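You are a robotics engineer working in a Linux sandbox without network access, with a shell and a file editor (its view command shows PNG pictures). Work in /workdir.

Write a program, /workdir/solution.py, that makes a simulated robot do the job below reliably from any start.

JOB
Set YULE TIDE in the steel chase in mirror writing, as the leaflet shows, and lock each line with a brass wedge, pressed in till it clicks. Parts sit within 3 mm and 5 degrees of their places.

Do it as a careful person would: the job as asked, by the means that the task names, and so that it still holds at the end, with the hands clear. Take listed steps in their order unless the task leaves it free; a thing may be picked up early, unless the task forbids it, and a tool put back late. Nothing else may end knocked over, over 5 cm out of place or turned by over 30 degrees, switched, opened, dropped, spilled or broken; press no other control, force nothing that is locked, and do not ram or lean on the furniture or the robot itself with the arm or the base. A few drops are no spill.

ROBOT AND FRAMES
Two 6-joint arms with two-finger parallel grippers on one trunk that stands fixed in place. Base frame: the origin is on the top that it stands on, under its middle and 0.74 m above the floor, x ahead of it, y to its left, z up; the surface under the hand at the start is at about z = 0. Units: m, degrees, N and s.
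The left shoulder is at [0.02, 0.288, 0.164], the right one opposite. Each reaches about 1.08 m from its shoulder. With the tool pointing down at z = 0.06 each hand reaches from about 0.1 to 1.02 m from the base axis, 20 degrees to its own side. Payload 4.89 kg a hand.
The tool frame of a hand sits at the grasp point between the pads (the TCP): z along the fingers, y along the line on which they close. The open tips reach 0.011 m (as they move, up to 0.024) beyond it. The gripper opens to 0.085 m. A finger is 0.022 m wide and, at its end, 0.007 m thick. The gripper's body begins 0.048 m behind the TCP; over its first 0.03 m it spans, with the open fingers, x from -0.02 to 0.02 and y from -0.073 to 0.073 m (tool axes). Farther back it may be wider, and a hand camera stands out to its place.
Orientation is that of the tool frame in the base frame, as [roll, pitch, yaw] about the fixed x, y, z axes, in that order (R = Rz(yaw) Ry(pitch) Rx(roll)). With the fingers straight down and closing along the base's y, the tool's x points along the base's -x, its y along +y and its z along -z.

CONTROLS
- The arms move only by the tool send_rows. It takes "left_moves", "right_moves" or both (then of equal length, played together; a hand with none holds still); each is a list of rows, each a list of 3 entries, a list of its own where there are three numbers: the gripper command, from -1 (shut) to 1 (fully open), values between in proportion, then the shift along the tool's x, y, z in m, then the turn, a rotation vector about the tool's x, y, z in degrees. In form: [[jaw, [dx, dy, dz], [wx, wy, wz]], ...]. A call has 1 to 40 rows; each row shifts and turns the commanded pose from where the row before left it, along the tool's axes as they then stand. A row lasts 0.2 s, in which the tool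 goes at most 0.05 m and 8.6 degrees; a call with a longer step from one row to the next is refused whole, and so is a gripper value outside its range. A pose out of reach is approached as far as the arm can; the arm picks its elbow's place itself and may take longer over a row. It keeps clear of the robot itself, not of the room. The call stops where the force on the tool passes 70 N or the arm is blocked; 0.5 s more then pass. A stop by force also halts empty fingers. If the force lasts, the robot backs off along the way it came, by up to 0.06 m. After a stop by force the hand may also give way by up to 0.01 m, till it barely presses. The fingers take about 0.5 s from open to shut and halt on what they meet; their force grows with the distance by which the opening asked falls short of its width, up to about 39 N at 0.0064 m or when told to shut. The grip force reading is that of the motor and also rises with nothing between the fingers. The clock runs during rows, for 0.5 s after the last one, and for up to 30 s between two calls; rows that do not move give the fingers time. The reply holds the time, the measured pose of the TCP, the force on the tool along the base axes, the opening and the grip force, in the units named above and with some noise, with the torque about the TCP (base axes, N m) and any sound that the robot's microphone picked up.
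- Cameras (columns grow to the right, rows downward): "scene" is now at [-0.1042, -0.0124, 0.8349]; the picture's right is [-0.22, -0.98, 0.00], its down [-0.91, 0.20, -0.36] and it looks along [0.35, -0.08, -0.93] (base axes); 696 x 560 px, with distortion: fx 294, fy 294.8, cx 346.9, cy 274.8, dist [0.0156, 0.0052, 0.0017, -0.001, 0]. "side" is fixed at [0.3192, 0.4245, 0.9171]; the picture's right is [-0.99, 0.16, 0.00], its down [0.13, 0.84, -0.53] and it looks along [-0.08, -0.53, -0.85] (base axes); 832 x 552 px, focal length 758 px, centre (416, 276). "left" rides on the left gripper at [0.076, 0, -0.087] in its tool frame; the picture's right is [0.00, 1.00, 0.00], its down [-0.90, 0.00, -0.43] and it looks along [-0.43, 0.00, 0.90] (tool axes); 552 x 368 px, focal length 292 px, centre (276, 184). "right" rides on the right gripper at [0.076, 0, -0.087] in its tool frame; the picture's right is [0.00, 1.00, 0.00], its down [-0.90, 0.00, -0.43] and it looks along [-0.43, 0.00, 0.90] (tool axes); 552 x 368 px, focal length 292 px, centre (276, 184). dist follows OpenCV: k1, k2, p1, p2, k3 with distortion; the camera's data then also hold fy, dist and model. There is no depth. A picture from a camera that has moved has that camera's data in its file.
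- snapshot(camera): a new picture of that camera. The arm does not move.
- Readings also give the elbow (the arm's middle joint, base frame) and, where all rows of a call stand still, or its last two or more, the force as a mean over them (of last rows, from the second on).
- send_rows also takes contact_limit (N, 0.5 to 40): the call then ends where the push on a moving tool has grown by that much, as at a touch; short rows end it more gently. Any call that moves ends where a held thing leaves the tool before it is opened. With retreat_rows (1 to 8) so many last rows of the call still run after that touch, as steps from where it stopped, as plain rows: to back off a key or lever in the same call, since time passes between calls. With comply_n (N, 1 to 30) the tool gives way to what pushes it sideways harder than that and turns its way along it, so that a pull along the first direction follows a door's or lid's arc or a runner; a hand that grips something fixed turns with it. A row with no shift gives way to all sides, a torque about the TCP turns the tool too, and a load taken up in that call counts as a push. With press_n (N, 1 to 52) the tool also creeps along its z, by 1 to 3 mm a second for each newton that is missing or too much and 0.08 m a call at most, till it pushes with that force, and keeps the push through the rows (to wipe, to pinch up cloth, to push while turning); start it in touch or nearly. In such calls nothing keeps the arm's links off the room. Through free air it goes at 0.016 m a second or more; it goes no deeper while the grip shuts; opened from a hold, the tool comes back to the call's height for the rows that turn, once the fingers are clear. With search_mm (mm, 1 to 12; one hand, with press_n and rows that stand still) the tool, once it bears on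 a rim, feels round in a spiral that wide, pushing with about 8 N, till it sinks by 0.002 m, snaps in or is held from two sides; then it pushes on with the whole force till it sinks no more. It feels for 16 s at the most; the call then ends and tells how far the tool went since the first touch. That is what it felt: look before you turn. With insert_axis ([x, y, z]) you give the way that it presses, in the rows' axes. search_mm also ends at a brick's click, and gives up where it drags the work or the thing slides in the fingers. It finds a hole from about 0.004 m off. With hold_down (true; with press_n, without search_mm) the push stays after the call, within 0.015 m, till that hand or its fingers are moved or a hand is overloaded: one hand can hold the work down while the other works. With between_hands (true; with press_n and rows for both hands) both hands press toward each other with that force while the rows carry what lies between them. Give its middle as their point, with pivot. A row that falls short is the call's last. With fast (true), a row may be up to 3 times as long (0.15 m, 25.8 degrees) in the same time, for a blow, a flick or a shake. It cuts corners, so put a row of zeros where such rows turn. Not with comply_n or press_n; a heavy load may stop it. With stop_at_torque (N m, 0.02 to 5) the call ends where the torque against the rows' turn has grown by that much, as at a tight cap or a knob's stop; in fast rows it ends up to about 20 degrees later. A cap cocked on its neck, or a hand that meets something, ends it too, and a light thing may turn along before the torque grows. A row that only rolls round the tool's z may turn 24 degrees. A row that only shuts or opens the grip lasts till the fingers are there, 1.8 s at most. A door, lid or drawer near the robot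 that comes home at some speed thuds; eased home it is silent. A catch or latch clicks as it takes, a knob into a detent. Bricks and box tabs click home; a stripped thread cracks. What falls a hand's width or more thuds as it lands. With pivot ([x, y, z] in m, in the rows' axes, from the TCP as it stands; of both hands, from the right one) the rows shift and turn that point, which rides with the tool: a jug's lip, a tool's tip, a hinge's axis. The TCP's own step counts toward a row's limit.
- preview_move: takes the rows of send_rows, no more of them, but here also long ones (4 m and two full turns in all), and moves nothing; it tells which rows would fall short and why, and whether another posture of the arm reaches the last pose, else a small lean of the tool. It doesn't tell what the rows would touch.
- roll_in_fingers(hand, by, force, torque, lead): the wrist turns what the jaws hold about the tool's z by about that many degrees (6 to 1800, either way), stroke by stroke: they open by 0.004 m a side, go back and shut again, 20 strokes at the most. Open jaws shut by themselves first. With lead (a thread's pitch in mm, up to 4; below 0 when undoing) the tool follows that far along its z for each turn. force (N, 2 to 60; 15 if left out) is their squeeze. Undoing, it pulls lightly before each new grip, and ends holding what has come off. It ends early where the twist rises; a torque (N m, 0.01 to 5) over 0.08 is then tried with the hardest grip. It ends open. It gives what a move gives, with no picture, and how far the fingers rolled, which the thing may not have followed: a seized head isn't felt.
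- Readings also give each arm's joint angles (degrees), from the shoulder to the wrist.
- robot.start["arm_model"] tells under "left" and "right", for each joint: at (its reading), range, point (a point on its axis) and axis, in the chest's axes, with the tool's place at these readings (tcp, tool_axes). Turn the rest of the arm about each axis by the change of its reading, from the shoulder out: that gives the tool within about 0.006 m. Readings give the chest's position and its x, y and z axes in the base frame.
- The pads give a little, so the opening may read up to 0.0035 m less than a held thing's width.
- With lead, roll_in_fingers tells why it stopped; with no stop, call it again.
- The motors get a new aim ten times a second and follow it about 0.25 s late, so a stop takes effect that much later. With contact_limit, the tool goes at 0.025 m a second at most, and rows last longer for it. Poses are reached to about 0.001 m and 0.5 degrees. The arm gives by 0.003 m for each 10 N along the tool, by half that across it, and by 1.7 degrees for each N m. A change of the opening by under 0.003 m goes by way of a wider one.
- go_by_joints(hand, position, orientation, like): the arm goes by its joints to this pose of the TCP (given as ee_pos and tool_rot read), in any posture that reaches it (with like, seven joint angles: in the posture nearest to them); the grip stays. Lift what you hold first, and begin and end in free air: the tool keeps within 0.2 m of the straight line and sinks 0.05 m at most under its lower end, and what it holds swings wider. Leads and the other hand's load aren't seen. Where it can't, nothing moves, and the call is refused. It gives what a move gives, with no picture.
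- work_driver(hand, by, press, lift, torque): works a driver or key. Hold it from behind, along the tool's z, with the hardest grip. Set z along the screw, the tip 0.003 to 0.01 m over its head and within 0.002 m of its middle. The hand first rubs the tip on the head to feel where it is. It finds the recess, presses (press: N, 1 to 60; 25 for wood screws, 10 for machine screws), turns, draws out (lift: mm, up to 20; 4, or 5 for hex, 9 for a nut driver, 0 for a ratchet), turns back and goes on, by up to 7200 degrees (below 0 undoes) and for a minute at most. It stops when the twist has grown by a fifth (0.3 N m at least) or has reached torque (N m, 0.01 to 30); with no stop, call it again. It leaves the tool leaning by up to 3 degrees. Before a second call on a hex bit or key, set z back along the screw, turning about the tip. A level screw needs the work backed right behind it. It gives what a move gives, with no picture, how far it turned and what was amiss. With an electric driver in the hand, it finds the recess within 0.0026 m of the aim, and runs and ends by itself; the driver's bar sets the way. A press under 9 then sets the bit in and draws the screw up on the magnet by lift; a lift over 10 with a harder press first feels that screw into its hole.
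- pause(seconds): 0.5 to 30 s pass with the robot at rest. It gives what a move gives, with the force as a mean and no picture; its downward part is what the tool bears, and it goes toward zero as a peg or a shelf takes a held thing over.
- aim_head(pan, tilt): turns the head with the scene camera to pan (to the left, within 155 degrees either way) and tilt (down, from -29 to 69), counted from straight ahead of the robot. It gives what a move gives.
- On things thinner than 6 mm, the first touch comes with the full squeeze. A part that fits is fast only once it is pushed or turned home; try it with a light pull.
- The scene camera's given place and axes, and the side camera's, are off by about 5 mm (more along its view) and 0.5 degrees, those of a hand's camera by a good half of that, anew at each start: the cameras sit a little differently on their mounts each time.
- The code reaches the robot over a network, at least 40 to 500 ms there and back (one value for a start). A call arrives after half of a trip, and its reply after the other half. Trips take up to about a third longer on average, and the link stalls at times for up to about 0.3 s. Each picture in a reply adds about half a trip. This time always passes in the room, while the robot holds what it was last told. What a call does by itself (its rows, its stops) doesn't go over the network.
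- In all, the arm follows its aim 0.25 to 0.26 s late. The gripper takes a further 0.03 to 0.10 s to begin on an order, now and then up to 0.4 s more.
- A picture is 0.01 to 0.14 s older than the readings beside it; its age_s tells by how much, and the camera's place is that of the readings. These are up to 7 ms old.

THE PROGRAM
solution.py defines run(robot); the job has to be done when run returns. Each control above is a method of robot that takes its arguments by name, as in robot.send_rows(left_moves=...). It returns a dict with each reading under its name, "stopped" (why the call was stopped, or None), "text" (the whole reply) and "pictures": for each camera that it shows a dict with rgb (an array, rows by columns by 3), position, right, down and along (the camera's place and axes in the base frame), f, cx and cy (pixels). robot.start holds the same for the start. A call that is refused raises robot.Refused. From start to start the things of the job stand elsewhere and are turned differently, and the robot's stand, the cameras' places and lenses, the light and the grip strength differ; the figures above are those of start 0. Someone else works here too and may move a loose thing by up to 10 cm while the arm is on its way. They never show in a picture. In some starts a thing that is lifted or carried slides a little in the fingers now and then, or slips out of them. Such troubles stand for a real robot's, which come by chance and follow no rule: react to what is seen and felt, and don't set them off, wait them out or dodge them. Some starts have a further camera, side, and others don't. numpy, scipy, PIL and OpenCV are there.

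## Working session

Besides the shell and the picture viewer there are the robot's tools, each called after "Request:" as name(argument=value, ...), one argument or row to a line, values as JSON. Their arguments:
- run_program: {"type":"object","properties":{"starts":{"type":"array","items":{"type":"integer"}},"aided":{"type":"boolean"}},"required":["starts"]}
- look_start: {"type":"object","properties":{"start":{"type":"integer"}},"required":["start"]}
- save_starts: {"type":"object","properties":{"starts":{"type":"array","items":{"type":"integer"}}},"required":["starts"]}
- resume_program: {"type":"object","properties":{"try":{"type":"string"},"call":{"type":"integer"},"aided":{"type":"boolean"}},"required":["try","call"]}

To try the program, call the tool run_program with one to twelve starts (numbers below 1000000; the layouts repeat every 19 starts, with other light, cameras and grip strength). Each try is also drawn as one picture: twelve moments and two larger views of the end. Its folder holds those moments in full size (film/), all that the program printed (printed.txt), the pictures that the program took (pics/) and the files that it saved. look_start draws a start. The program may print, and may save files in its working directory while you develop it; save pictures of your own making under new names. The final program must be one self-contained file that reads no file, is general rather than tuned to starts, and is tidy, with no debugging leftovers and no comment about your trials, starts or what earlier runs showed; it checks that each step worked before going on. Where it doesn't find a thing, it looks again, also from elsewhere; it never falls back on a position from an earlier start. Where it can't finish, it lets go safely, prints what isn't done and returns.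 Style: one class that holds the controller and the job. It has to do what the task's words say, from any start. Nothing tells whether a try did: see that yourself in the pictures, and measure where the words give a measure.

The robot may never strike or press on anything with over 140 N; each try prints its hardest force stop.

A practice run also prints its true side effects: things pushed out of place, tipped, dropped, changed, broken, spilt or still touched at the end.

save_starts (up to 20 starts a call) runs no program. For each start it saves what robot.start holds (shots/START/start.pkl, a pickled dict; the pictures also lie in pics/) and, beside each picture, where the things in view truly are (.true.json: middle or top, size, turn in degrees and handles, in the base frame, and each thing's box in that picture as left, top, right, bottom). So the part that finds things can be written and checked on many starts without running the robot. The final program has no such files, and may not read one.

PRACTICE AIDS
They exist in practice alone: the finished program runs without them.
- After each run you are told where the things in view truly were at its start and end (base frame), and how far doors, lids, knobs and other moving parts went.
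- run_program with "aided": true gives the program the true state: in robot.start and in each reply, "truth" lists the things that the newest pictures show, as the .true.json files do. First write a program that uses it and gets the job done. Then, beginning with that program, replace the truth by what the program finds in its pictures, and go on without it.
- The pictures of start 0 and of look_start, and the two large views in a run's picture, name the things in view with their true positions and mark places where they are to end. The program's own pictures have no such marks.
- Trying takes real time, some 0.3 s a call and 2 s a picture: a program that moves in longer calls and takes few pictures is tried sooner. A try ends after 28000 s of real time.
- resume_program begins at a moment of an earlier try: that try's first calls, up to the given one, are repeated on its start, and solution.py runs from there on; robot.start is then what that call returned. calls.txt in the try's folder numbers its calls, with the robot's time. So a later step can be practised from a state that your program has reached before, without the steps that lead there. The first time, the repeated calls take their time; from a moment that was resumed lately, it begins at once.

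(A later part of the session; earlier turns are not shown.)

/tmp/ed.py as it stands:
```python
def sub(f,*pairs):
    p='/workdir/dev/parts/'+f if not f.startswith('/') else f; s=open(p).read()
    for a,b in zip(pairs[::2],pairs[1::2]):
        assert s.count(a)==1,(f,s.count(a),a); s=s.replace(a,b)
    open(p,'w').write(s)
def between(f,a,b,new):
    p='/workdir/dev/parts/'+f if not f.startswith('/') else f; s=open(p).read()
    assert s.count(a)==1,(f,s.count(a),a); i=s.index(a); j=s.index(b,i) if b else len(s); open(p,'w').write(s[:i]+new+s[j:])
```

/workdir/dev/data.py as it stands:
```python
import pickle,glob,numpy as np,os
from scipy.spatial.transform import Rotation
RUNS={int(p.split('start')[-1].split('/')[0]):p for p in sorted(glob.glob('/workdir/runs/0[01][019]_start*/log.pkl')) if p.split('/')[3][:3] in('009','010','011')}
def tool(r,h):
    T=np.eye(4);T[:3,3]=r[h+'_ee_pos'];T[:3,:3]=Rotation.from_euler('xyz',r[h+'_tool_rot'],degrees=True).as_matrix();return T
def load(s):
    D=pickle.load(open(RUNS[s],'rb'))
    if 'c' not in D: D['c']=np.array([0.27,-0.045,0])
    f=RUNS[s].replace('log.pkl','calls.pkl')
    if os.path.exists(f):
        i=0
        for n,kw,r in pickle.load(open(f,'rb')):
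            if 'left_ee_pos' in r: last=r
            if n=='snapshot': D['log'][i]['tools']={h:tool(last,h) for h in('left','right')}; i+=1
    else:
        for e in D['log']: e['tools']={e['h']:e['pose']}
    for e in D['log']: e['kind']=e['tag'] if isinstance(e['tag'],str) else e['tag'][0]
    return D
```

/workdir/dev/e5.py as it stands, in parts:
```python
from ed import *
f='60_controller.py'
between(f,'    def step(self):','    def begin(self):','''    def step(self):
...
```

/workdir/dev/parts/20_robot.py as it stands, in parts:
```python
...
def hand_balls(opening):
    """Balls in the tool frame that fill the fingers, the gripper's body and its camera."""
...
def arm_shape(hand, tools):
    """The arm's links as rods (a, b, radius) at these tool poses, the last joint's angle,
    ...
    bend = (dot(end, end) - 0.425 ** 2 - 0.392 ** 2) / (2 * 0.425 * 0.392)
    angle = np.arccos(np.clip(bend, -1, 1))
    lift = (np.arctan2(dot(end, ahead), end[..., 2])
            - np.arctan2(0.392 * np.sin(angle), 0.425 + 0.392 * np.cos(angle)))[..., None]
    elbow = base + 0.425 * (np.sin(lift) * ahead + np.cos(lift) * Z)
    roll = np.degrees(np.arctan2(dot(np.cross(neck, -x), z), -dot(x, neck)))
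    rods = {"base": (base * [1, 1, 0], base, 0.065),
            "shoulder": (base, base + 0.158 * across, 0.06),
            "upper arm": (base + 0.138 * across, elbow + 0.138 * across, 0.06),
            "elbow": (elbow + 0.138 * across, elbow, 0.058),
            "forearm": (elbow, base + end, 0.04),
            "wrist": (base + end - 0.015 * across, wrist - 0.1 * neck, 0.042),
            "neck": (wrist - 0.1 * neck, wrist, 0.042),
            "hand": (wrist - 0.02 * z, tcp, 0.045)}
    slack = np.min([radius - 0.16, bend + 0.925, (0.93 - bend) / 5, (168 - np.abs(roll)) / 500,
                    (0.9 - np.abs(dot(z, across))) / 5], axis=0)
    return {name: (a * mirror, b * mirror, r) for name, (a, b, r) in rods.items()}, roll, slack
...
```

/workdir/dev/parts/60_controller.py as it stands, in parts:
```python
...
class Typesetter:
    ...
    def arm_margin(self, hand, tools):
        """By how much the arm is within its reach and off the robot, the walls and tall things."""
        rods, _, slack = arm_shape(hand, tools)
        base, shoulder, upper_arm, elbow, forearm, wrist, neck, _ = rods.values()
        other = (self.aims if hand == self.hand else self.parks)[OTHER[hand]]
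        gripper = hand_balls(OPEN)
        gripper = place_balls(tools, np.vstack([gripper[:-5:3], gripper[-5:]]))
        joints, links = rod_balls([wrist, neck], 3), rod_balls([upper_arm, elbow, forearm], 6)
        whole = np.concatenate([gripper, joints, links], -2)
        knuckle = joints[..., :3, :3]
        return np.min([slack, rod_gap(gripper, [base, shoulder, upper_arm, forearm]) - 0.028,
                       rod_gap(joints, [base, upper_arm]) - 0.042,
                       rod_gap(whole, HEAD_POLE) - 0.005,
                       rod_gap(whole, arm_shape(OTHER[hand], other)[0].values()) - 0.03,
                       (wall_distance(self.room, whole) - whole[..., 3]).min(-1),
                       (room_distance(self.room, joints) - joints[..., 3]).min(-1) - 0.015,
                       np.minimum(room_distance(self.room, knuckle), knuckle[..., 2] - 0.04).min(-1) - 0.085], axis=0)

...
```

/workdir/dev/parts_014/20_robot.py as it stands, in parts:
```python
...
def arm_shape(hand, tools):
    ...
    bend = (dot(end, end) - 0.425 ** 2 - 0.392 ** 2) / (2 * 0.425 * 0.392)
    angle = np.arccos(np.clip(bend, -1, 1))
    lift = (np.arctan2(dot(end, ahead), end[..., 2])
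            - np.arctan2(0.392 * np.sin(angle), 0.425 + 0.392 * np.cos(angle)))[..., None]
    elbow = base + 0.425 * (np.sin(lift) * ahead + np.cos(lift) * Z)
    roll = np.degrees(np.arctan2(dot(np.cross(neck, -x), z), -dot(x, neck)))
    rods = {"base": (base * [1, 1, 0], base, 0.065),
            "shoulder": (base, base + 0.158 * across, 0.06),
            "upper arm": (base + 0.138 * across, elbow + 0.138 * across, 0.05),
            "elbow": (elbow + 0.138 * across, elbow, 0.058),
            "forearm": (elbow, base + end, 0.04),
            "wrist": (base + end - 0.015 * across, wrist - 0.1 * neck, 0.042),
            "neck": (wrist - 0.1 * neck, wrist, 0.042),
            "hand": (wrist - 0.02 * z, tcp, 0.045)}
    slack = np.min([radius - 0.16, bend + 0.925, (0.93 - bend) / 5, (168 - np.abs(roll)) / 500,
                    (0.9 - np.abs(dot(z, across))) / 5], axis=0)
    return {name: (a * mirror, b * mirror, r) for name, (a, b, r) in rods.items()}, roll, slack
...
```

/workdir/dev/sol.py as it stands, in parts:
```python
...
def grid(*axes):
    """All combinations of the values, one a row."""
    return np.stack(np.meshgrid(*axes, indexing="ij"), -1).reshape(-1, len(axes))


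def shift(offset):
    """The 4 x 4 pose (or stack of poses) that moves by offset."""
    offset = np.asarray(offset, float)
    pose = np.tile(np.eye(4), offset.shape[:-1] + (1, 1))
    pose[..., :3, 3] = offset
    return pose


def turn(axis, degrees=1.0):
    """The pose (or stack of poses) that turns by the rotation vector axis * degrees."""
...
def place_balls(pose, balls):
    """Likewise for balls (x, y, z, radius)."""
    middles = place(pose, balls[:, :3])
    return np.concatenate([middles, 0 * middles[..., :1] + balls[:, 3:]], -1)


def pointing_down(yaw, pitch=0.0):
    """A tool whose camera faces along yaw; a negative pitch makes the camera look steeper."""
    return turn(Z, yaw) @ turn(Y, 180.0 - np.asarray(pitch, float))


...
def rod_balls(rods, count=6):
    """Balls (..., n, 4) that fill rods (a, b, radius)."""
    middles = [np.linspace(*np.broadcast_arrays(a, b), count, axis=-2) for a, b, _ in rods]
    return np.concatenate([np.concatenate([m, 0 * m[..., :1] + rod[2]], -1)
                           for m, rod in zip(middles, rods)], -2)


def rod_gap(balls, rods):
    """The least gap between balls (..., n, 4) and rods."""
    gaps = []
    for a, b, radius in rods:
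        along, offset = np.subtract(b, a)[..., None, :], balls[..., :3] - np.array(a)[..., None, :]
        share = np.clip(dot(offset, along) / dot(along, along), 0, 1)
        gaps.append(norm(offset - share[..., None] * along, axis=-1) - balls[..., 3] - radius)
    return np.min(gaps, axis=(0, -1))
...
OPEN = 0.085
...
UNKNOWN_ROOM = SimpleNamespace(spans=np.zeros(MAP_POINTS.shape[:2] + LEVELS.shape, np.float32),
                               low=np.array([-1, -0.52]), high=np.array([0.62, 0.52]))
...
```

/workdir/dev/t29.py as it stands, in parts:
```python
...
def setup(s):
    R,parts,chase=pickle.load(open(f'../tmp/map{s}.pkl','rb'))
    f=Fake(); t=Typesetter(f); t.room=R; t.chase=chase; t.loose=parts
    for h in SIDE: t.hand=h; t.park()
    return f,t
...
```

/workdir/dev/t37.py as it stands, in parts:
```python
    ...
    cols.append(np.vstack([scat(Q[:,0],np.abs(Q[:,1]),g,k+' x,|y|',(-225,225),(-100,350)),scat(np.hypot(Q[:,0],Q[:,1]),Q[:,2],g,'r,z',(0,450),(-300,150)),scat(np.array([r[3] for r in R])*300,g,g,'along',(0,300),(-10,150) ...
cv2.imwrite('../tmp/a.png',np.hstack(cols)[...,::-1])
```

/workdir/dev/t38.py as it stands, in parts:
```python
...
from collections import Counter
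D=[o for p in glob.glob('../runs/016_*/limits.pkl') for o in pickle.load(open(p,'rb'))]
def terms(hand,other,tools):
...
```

```bash
cd /workdir/dev; cat > t40.py <<'E'
from lib import *
D=[o for p in glob.glob('../runs/016_*/limits.pkl') for o in pickle.load(open(p,'rb'))]
def balls(hand,tools):
    rods=arm_shape(hand,tools)[0]; base, shoulder, upper_arm, elbow, forearm, wrist, neck, _ = rods.values()
    g=place_balls(tools,hand_balls(OPEN)); j=rod_balls([wrist,neck],5); l=rod_balls([upper_arm,elbow,forearm],12)
    return np.concatenate([g,j,l],-2),np.minimum(rod_gap(g,[base,shoulder,upper_arm,forearm])-0.028,rod_gap(j,[base,upper_arm])-0.042)
# free space swept by accepted poses, near the pole
pts=grid(np.arange(-0.2,0.16,0.005),np.arange(-0.12,0.125,0.005),[0])
from scipy.spatial import cKDTree
G=np.concatenate([balls(h,g[-8:])[0].reshape(-1,4) for h,o,g,b,w in D]); G=G[np.hypot(G[:,0],G[:,1])<0.25]
B=[balls(h,b) for h,o,g,b,w in D if b is not None and 'body' in w]; B=[x for x,m in B if m>0.03]; print(len(B),len(G))
ims=[]
for z in (0.03,0.06,0.09,0.12,0.16,0.2,0.25,0.3,0.35,0.4,0.45,0.5):
    S=G[np.abs(G[:,2]-z)<0.08]; d=np.full(len(pts),0.06)
    for r in np.unique(S[:,3].round(3)):
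        d=np.minimum(d,cKDTree(S[S[:,3].round(3)==r,:3]).query(pts+z*Z)[0]-r)
    im=cv2.applyColorMap(np.uint8(np.clip(d/0.06,0,1)*255).reshape(72,49),cv2.COLORMAP_JET); im=cv2.resize(im,None,fx=5,fy=5,interpolation=0)
    px=lambda x,y:(int((y+0.12)*1000+2),int((x+0.2)*1000+2))
    cv2.drawMarker(im,px(0,0),(255,255,255)); 
    if z>0.08: cv2.circle(im,px(-0.12*(z-0.08)/0.77,0),15,(255,255,255))
    im=im[::-1,::-1].copy(); cv2.putText(im,str(z),(3,14),0,0.5,(255,255,255)); ims.append(im)
cv2.imwrite('../tmp/a.png',np.vstack([np.hstack(ims[:6]),np.hstack(ims[6:])]))
E
python t40.py; ls ../runs/015_start16/film | head -20
```

```text
122 523915
00_0s.png
01_39s.png
02_89s.png
03_127s.png
04_228s.png
05_320s.png
06_492s.png
07_695s.png
08_874s.png
09_1023s.png
10_1259s.png
11_1427s.png
```

View /workdir/tmp/a.png

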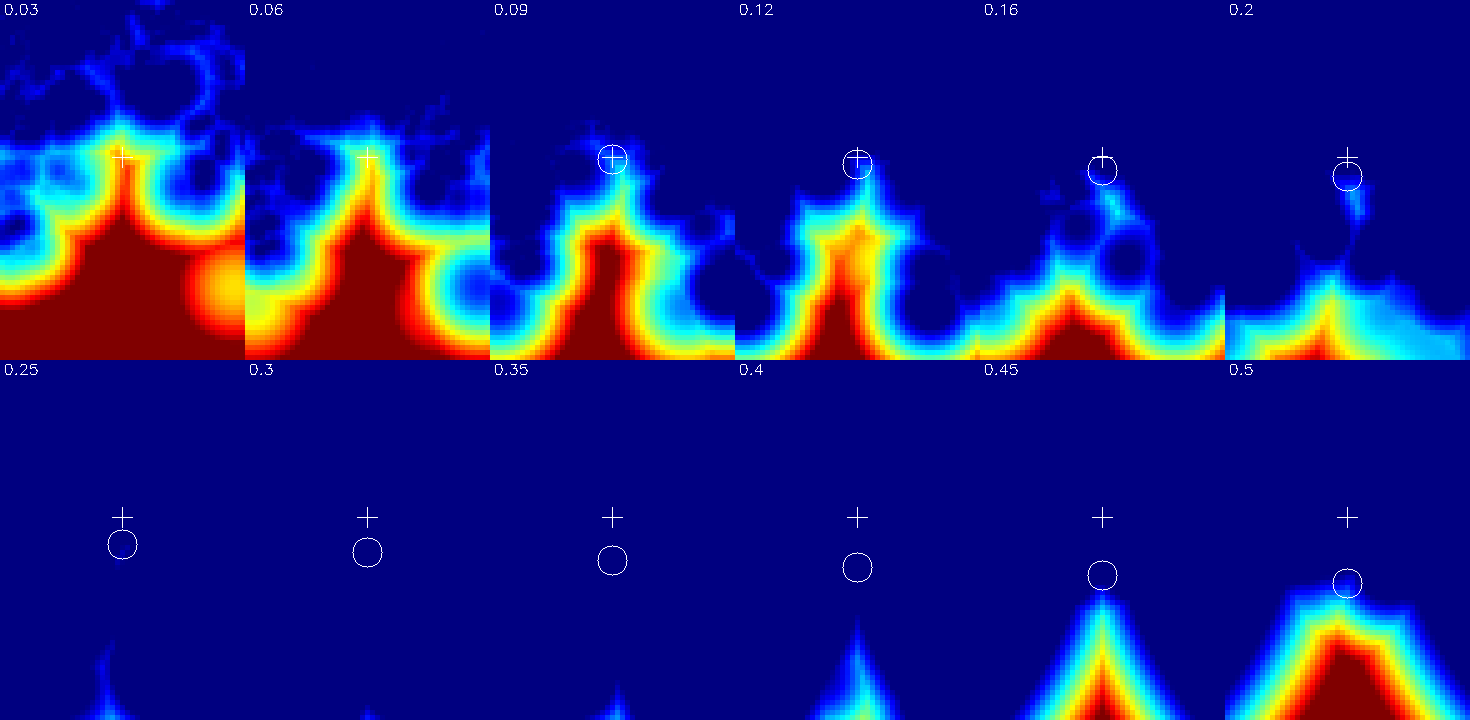

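View /workdir/runs/015_start16/film.png

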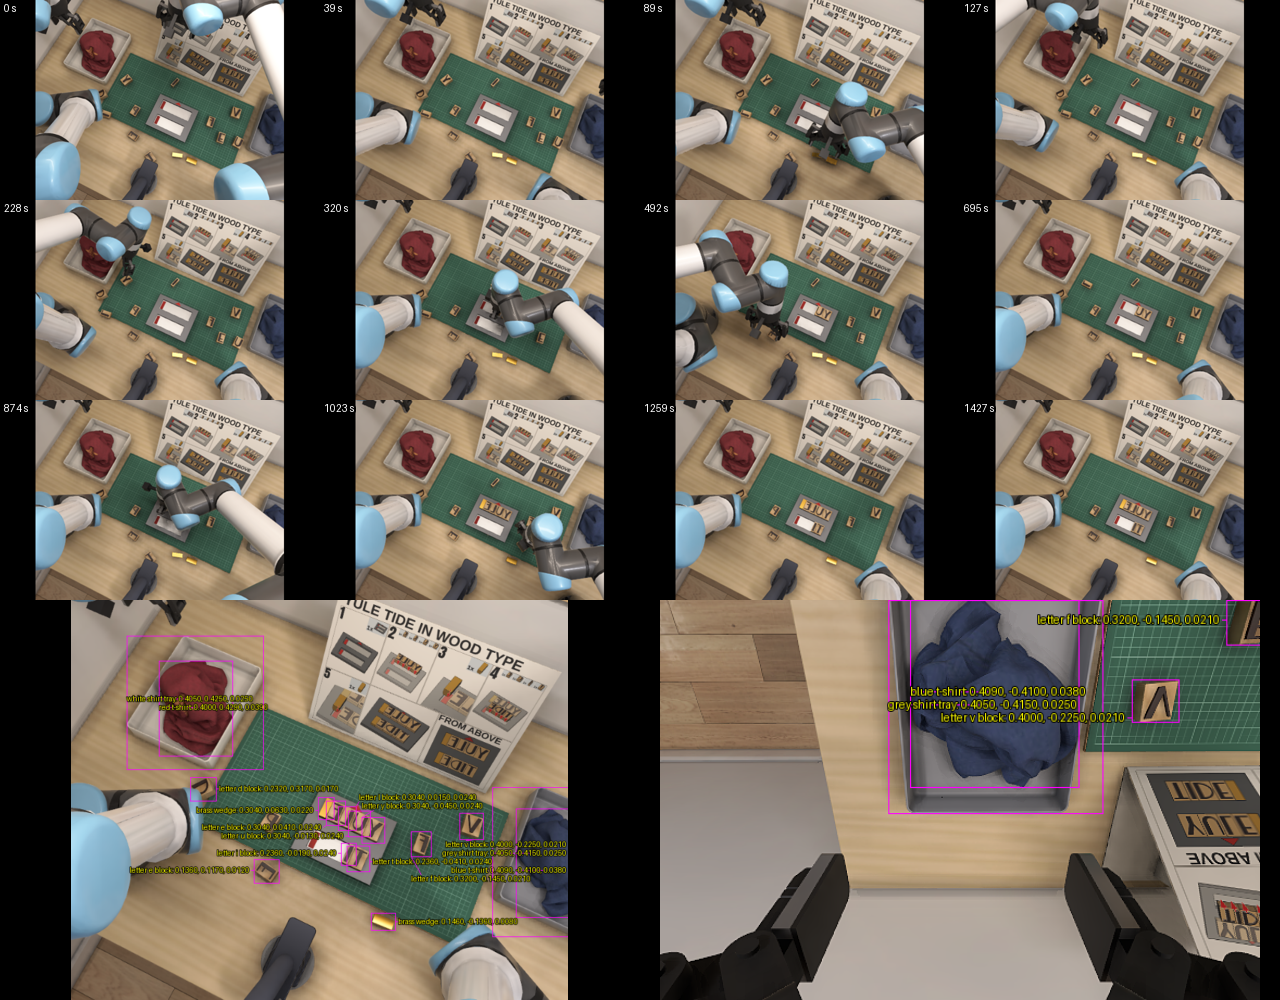

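```bash
cd /workdir/dev; python - <<'E'
from ed import *
f='60_controller.py'
sub('20_robot.py','elbow + 0.138 * across, 0.06),','elbow + 0.138 * across, 0.05),')
sub(f,'''rod_gap(gripper, [base, shoulder, upper_arm, forearm]) - 0.028,
                       rod_gap(joints, [base, upper_arm]) - 0.042,
''','''rod_gap(gripper, [base, shoulder, forearm]) - 0.025,
                       rod_gap(gripper, [upper_arm]) - 0.038, rod_gap(joints, [upper_arm]) - 0.052,
''')
E
./build.sh; cat > t39.py <<'E'
# best park for the other arm
from t29 import *
f,t=setup(16); t.hand='left'
T=np.array([shift([x,y,z])@turn(X,l)@pointing_down(yaw) for x,y in((0.24,-0.41),(0.21,-0.4),(0.23,-0.32),(0.17,-0.33),(0.2,-0.36),(0.3,-0.2),(0.25,0),(0.32,-0.1)) for z in (0.02,0.1,0.2) for yaw in (-90,0,90) for l in(0,-25)])
t.room=SimpleNamespace(spans=UNKNOWN_ROOM.spans+1,low=np.array([-1,-0.52]),high=np.array([0.62,0.52]))
res=[]
for a,r,z,pitch,yaw in product((30,45,60,75),(0.22,0.28,0.35,0.42),(0.6,0.66,0.72),(45,70,85),(-40,-20,0,20,40)):
    w=np.array([0.06+r*np.cos(np.radians(a)),-(0.42-r*np.sin(np.radians(a))),z]); P=pointing_down(yaw,pitch); P[:3,3]=w+0.242*P[:3,2]
    t.hand='right'; own=t.arm_margin('right',P)
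    if own<0.02: continue
    t.hand='left'; t.aims['right']=P; m=t.arm_margin('left',T).reshape(8,3,6).min(1); t.aims['left']=t.parks['left']
    res.append((np.minimum(m,0.02).mean(),a,r,z,pitch,yaw,P[:3,3].round(2),round(own*1e3),(m.max(1)*1e3).round()))
for z in(0.6,0.66,0.72):
    for r in sorted([r for r in res if r[3]==z],key=lambda r:-r[0])[:5]: print('%.1f'%(r[0]*1e3),*r[1:])
E
python t39.py
```

```text
1444 sol.py
-4.7 30 0.42 0.6 45 -40 [ 0.55 -0.32  0.43] 24 [ 21.  -2.  33. -27.  -4.  67.  25.  68.]
-6.3 30 0.42 0.6 45 40 [ 0.55 -0.1   0.43] 24 [ 21.  -2.  33. -27.  -4.  64.  25.  68.]
-6.6 30 0.35 0.6 45 -40 [ 0.49 -0.35  0.43] 22 [ 19.  -5.  25. -35.  -9.  67.  25.  68.]
-8.0 30 0.35 0.6 45 40 [ 0.49 -0.14  0.43] 23 [ 14.  -5.  21. -35.  -9.  63.  25.  68.]
-8.4 30 0.35 0.6 45 -20 [ 0.52 -0.3   0.43] 23 [ 13.  -5.  20. -35.  -9.  67.  25.  68.]
2.0 60 0.42 0.66 70 20 [0.48 0.02 0.58] 22 [21. -1. 46.  4.  7. 37. 25. 68.]
1.9 45 0.42 0.66 70 -20 [ 0.57 -0.2   0.58] 21 [21. -1. 53. -0.  7. 46. 25. 68.]
1.8 60 0.42 0.66 70 40 [0.44 0.09 0.58] 24 [21. -1. 45.  4.  7. 36. 25. 68.]
1.5 45 0.42 0.66 70 0 [ 0.58 -0.12  0.58] 21 [21. -1. 53. -0.  7. 42. 25. 68.]
1.4 45 0.42 0.66 70 40 [0.53 0.02 0.58] 29 [21. -1. 53. -0.  7. 41. 25. 68.]
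3.9 75 0.42 0.72 85 20 [0.4  0.07 0.7 ] 37 [21. -1. 53. 13.  7. 67. 25. 68.]
3.9 75 0.42 0.72 85 40 [0.35 0.14 0.7 ] 41 [21. -1. 53. 13.  7. 67. 25. 68.]
3.5 60 0.42 0.72 70 20 [0.48 0.02 0.64] 23 [21. -1. 53.  4.  7. 67. 25. 68.]
3.5 60 0.42 0.72 70 40 [0.44 0.09 0.64] 25 [21. -1. 53.  4.  7. 67. 25. 68.]
3.5 60 0.42 0.72 85 0 [ 0.51 -0.06  0.7 ] 28 [21. -1. 53.  4.  7. 67. 25. 68.]
```

```bash
cd /workdir/dev; cat build.sh; wc -l parts/*.py; ls
```

```text
#!/bin/bash
cd /workdir/dev; cat parts/[0-9]*.py > sol.py; python -m py_compile sol.py && wc -l sol.py
   11 parts/00_head.py
  112 parts/10_geometry.py
   78 parts/20_robot.py
  127 parts/30_shapes.py
  265 parts/40_vision.py
  174 parts/50_room.py
   62 parts/55_grasps.py
  615 parts/60_controller.py
 1444 total
__pycache__
all.sh
base.py
build.sh
collect.py
data.py
devrun.py
e1.py
e2.py
e3.py
e4.py
e5.py
ed.py
geo.py
kin.py
lib.py
logged.py
m.py
mm.py
mont.py
old
parts
parts_014
probe.py
rd.py
sol.py
sol_014.py
stub.py
summ.py
t1.py
t10.py
t11.py
t12.py
t13.py
t14.py
t15.py
t16.py
t17.py
t18.py
t2.py
t20.py
t21.py
t22.py
t23.py
t24.py
t25.py
t26.py
t27.py
t28.py
t29.py
t3.py
t30.py
t31.py
t32.py
t33.py
t34.py
t35.py
t36.py
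t37.py
t38.py
t39.py
t4.py
t40.py
t5.py
t6.py
t7.py
t8.py
t9.py
v1.py
```

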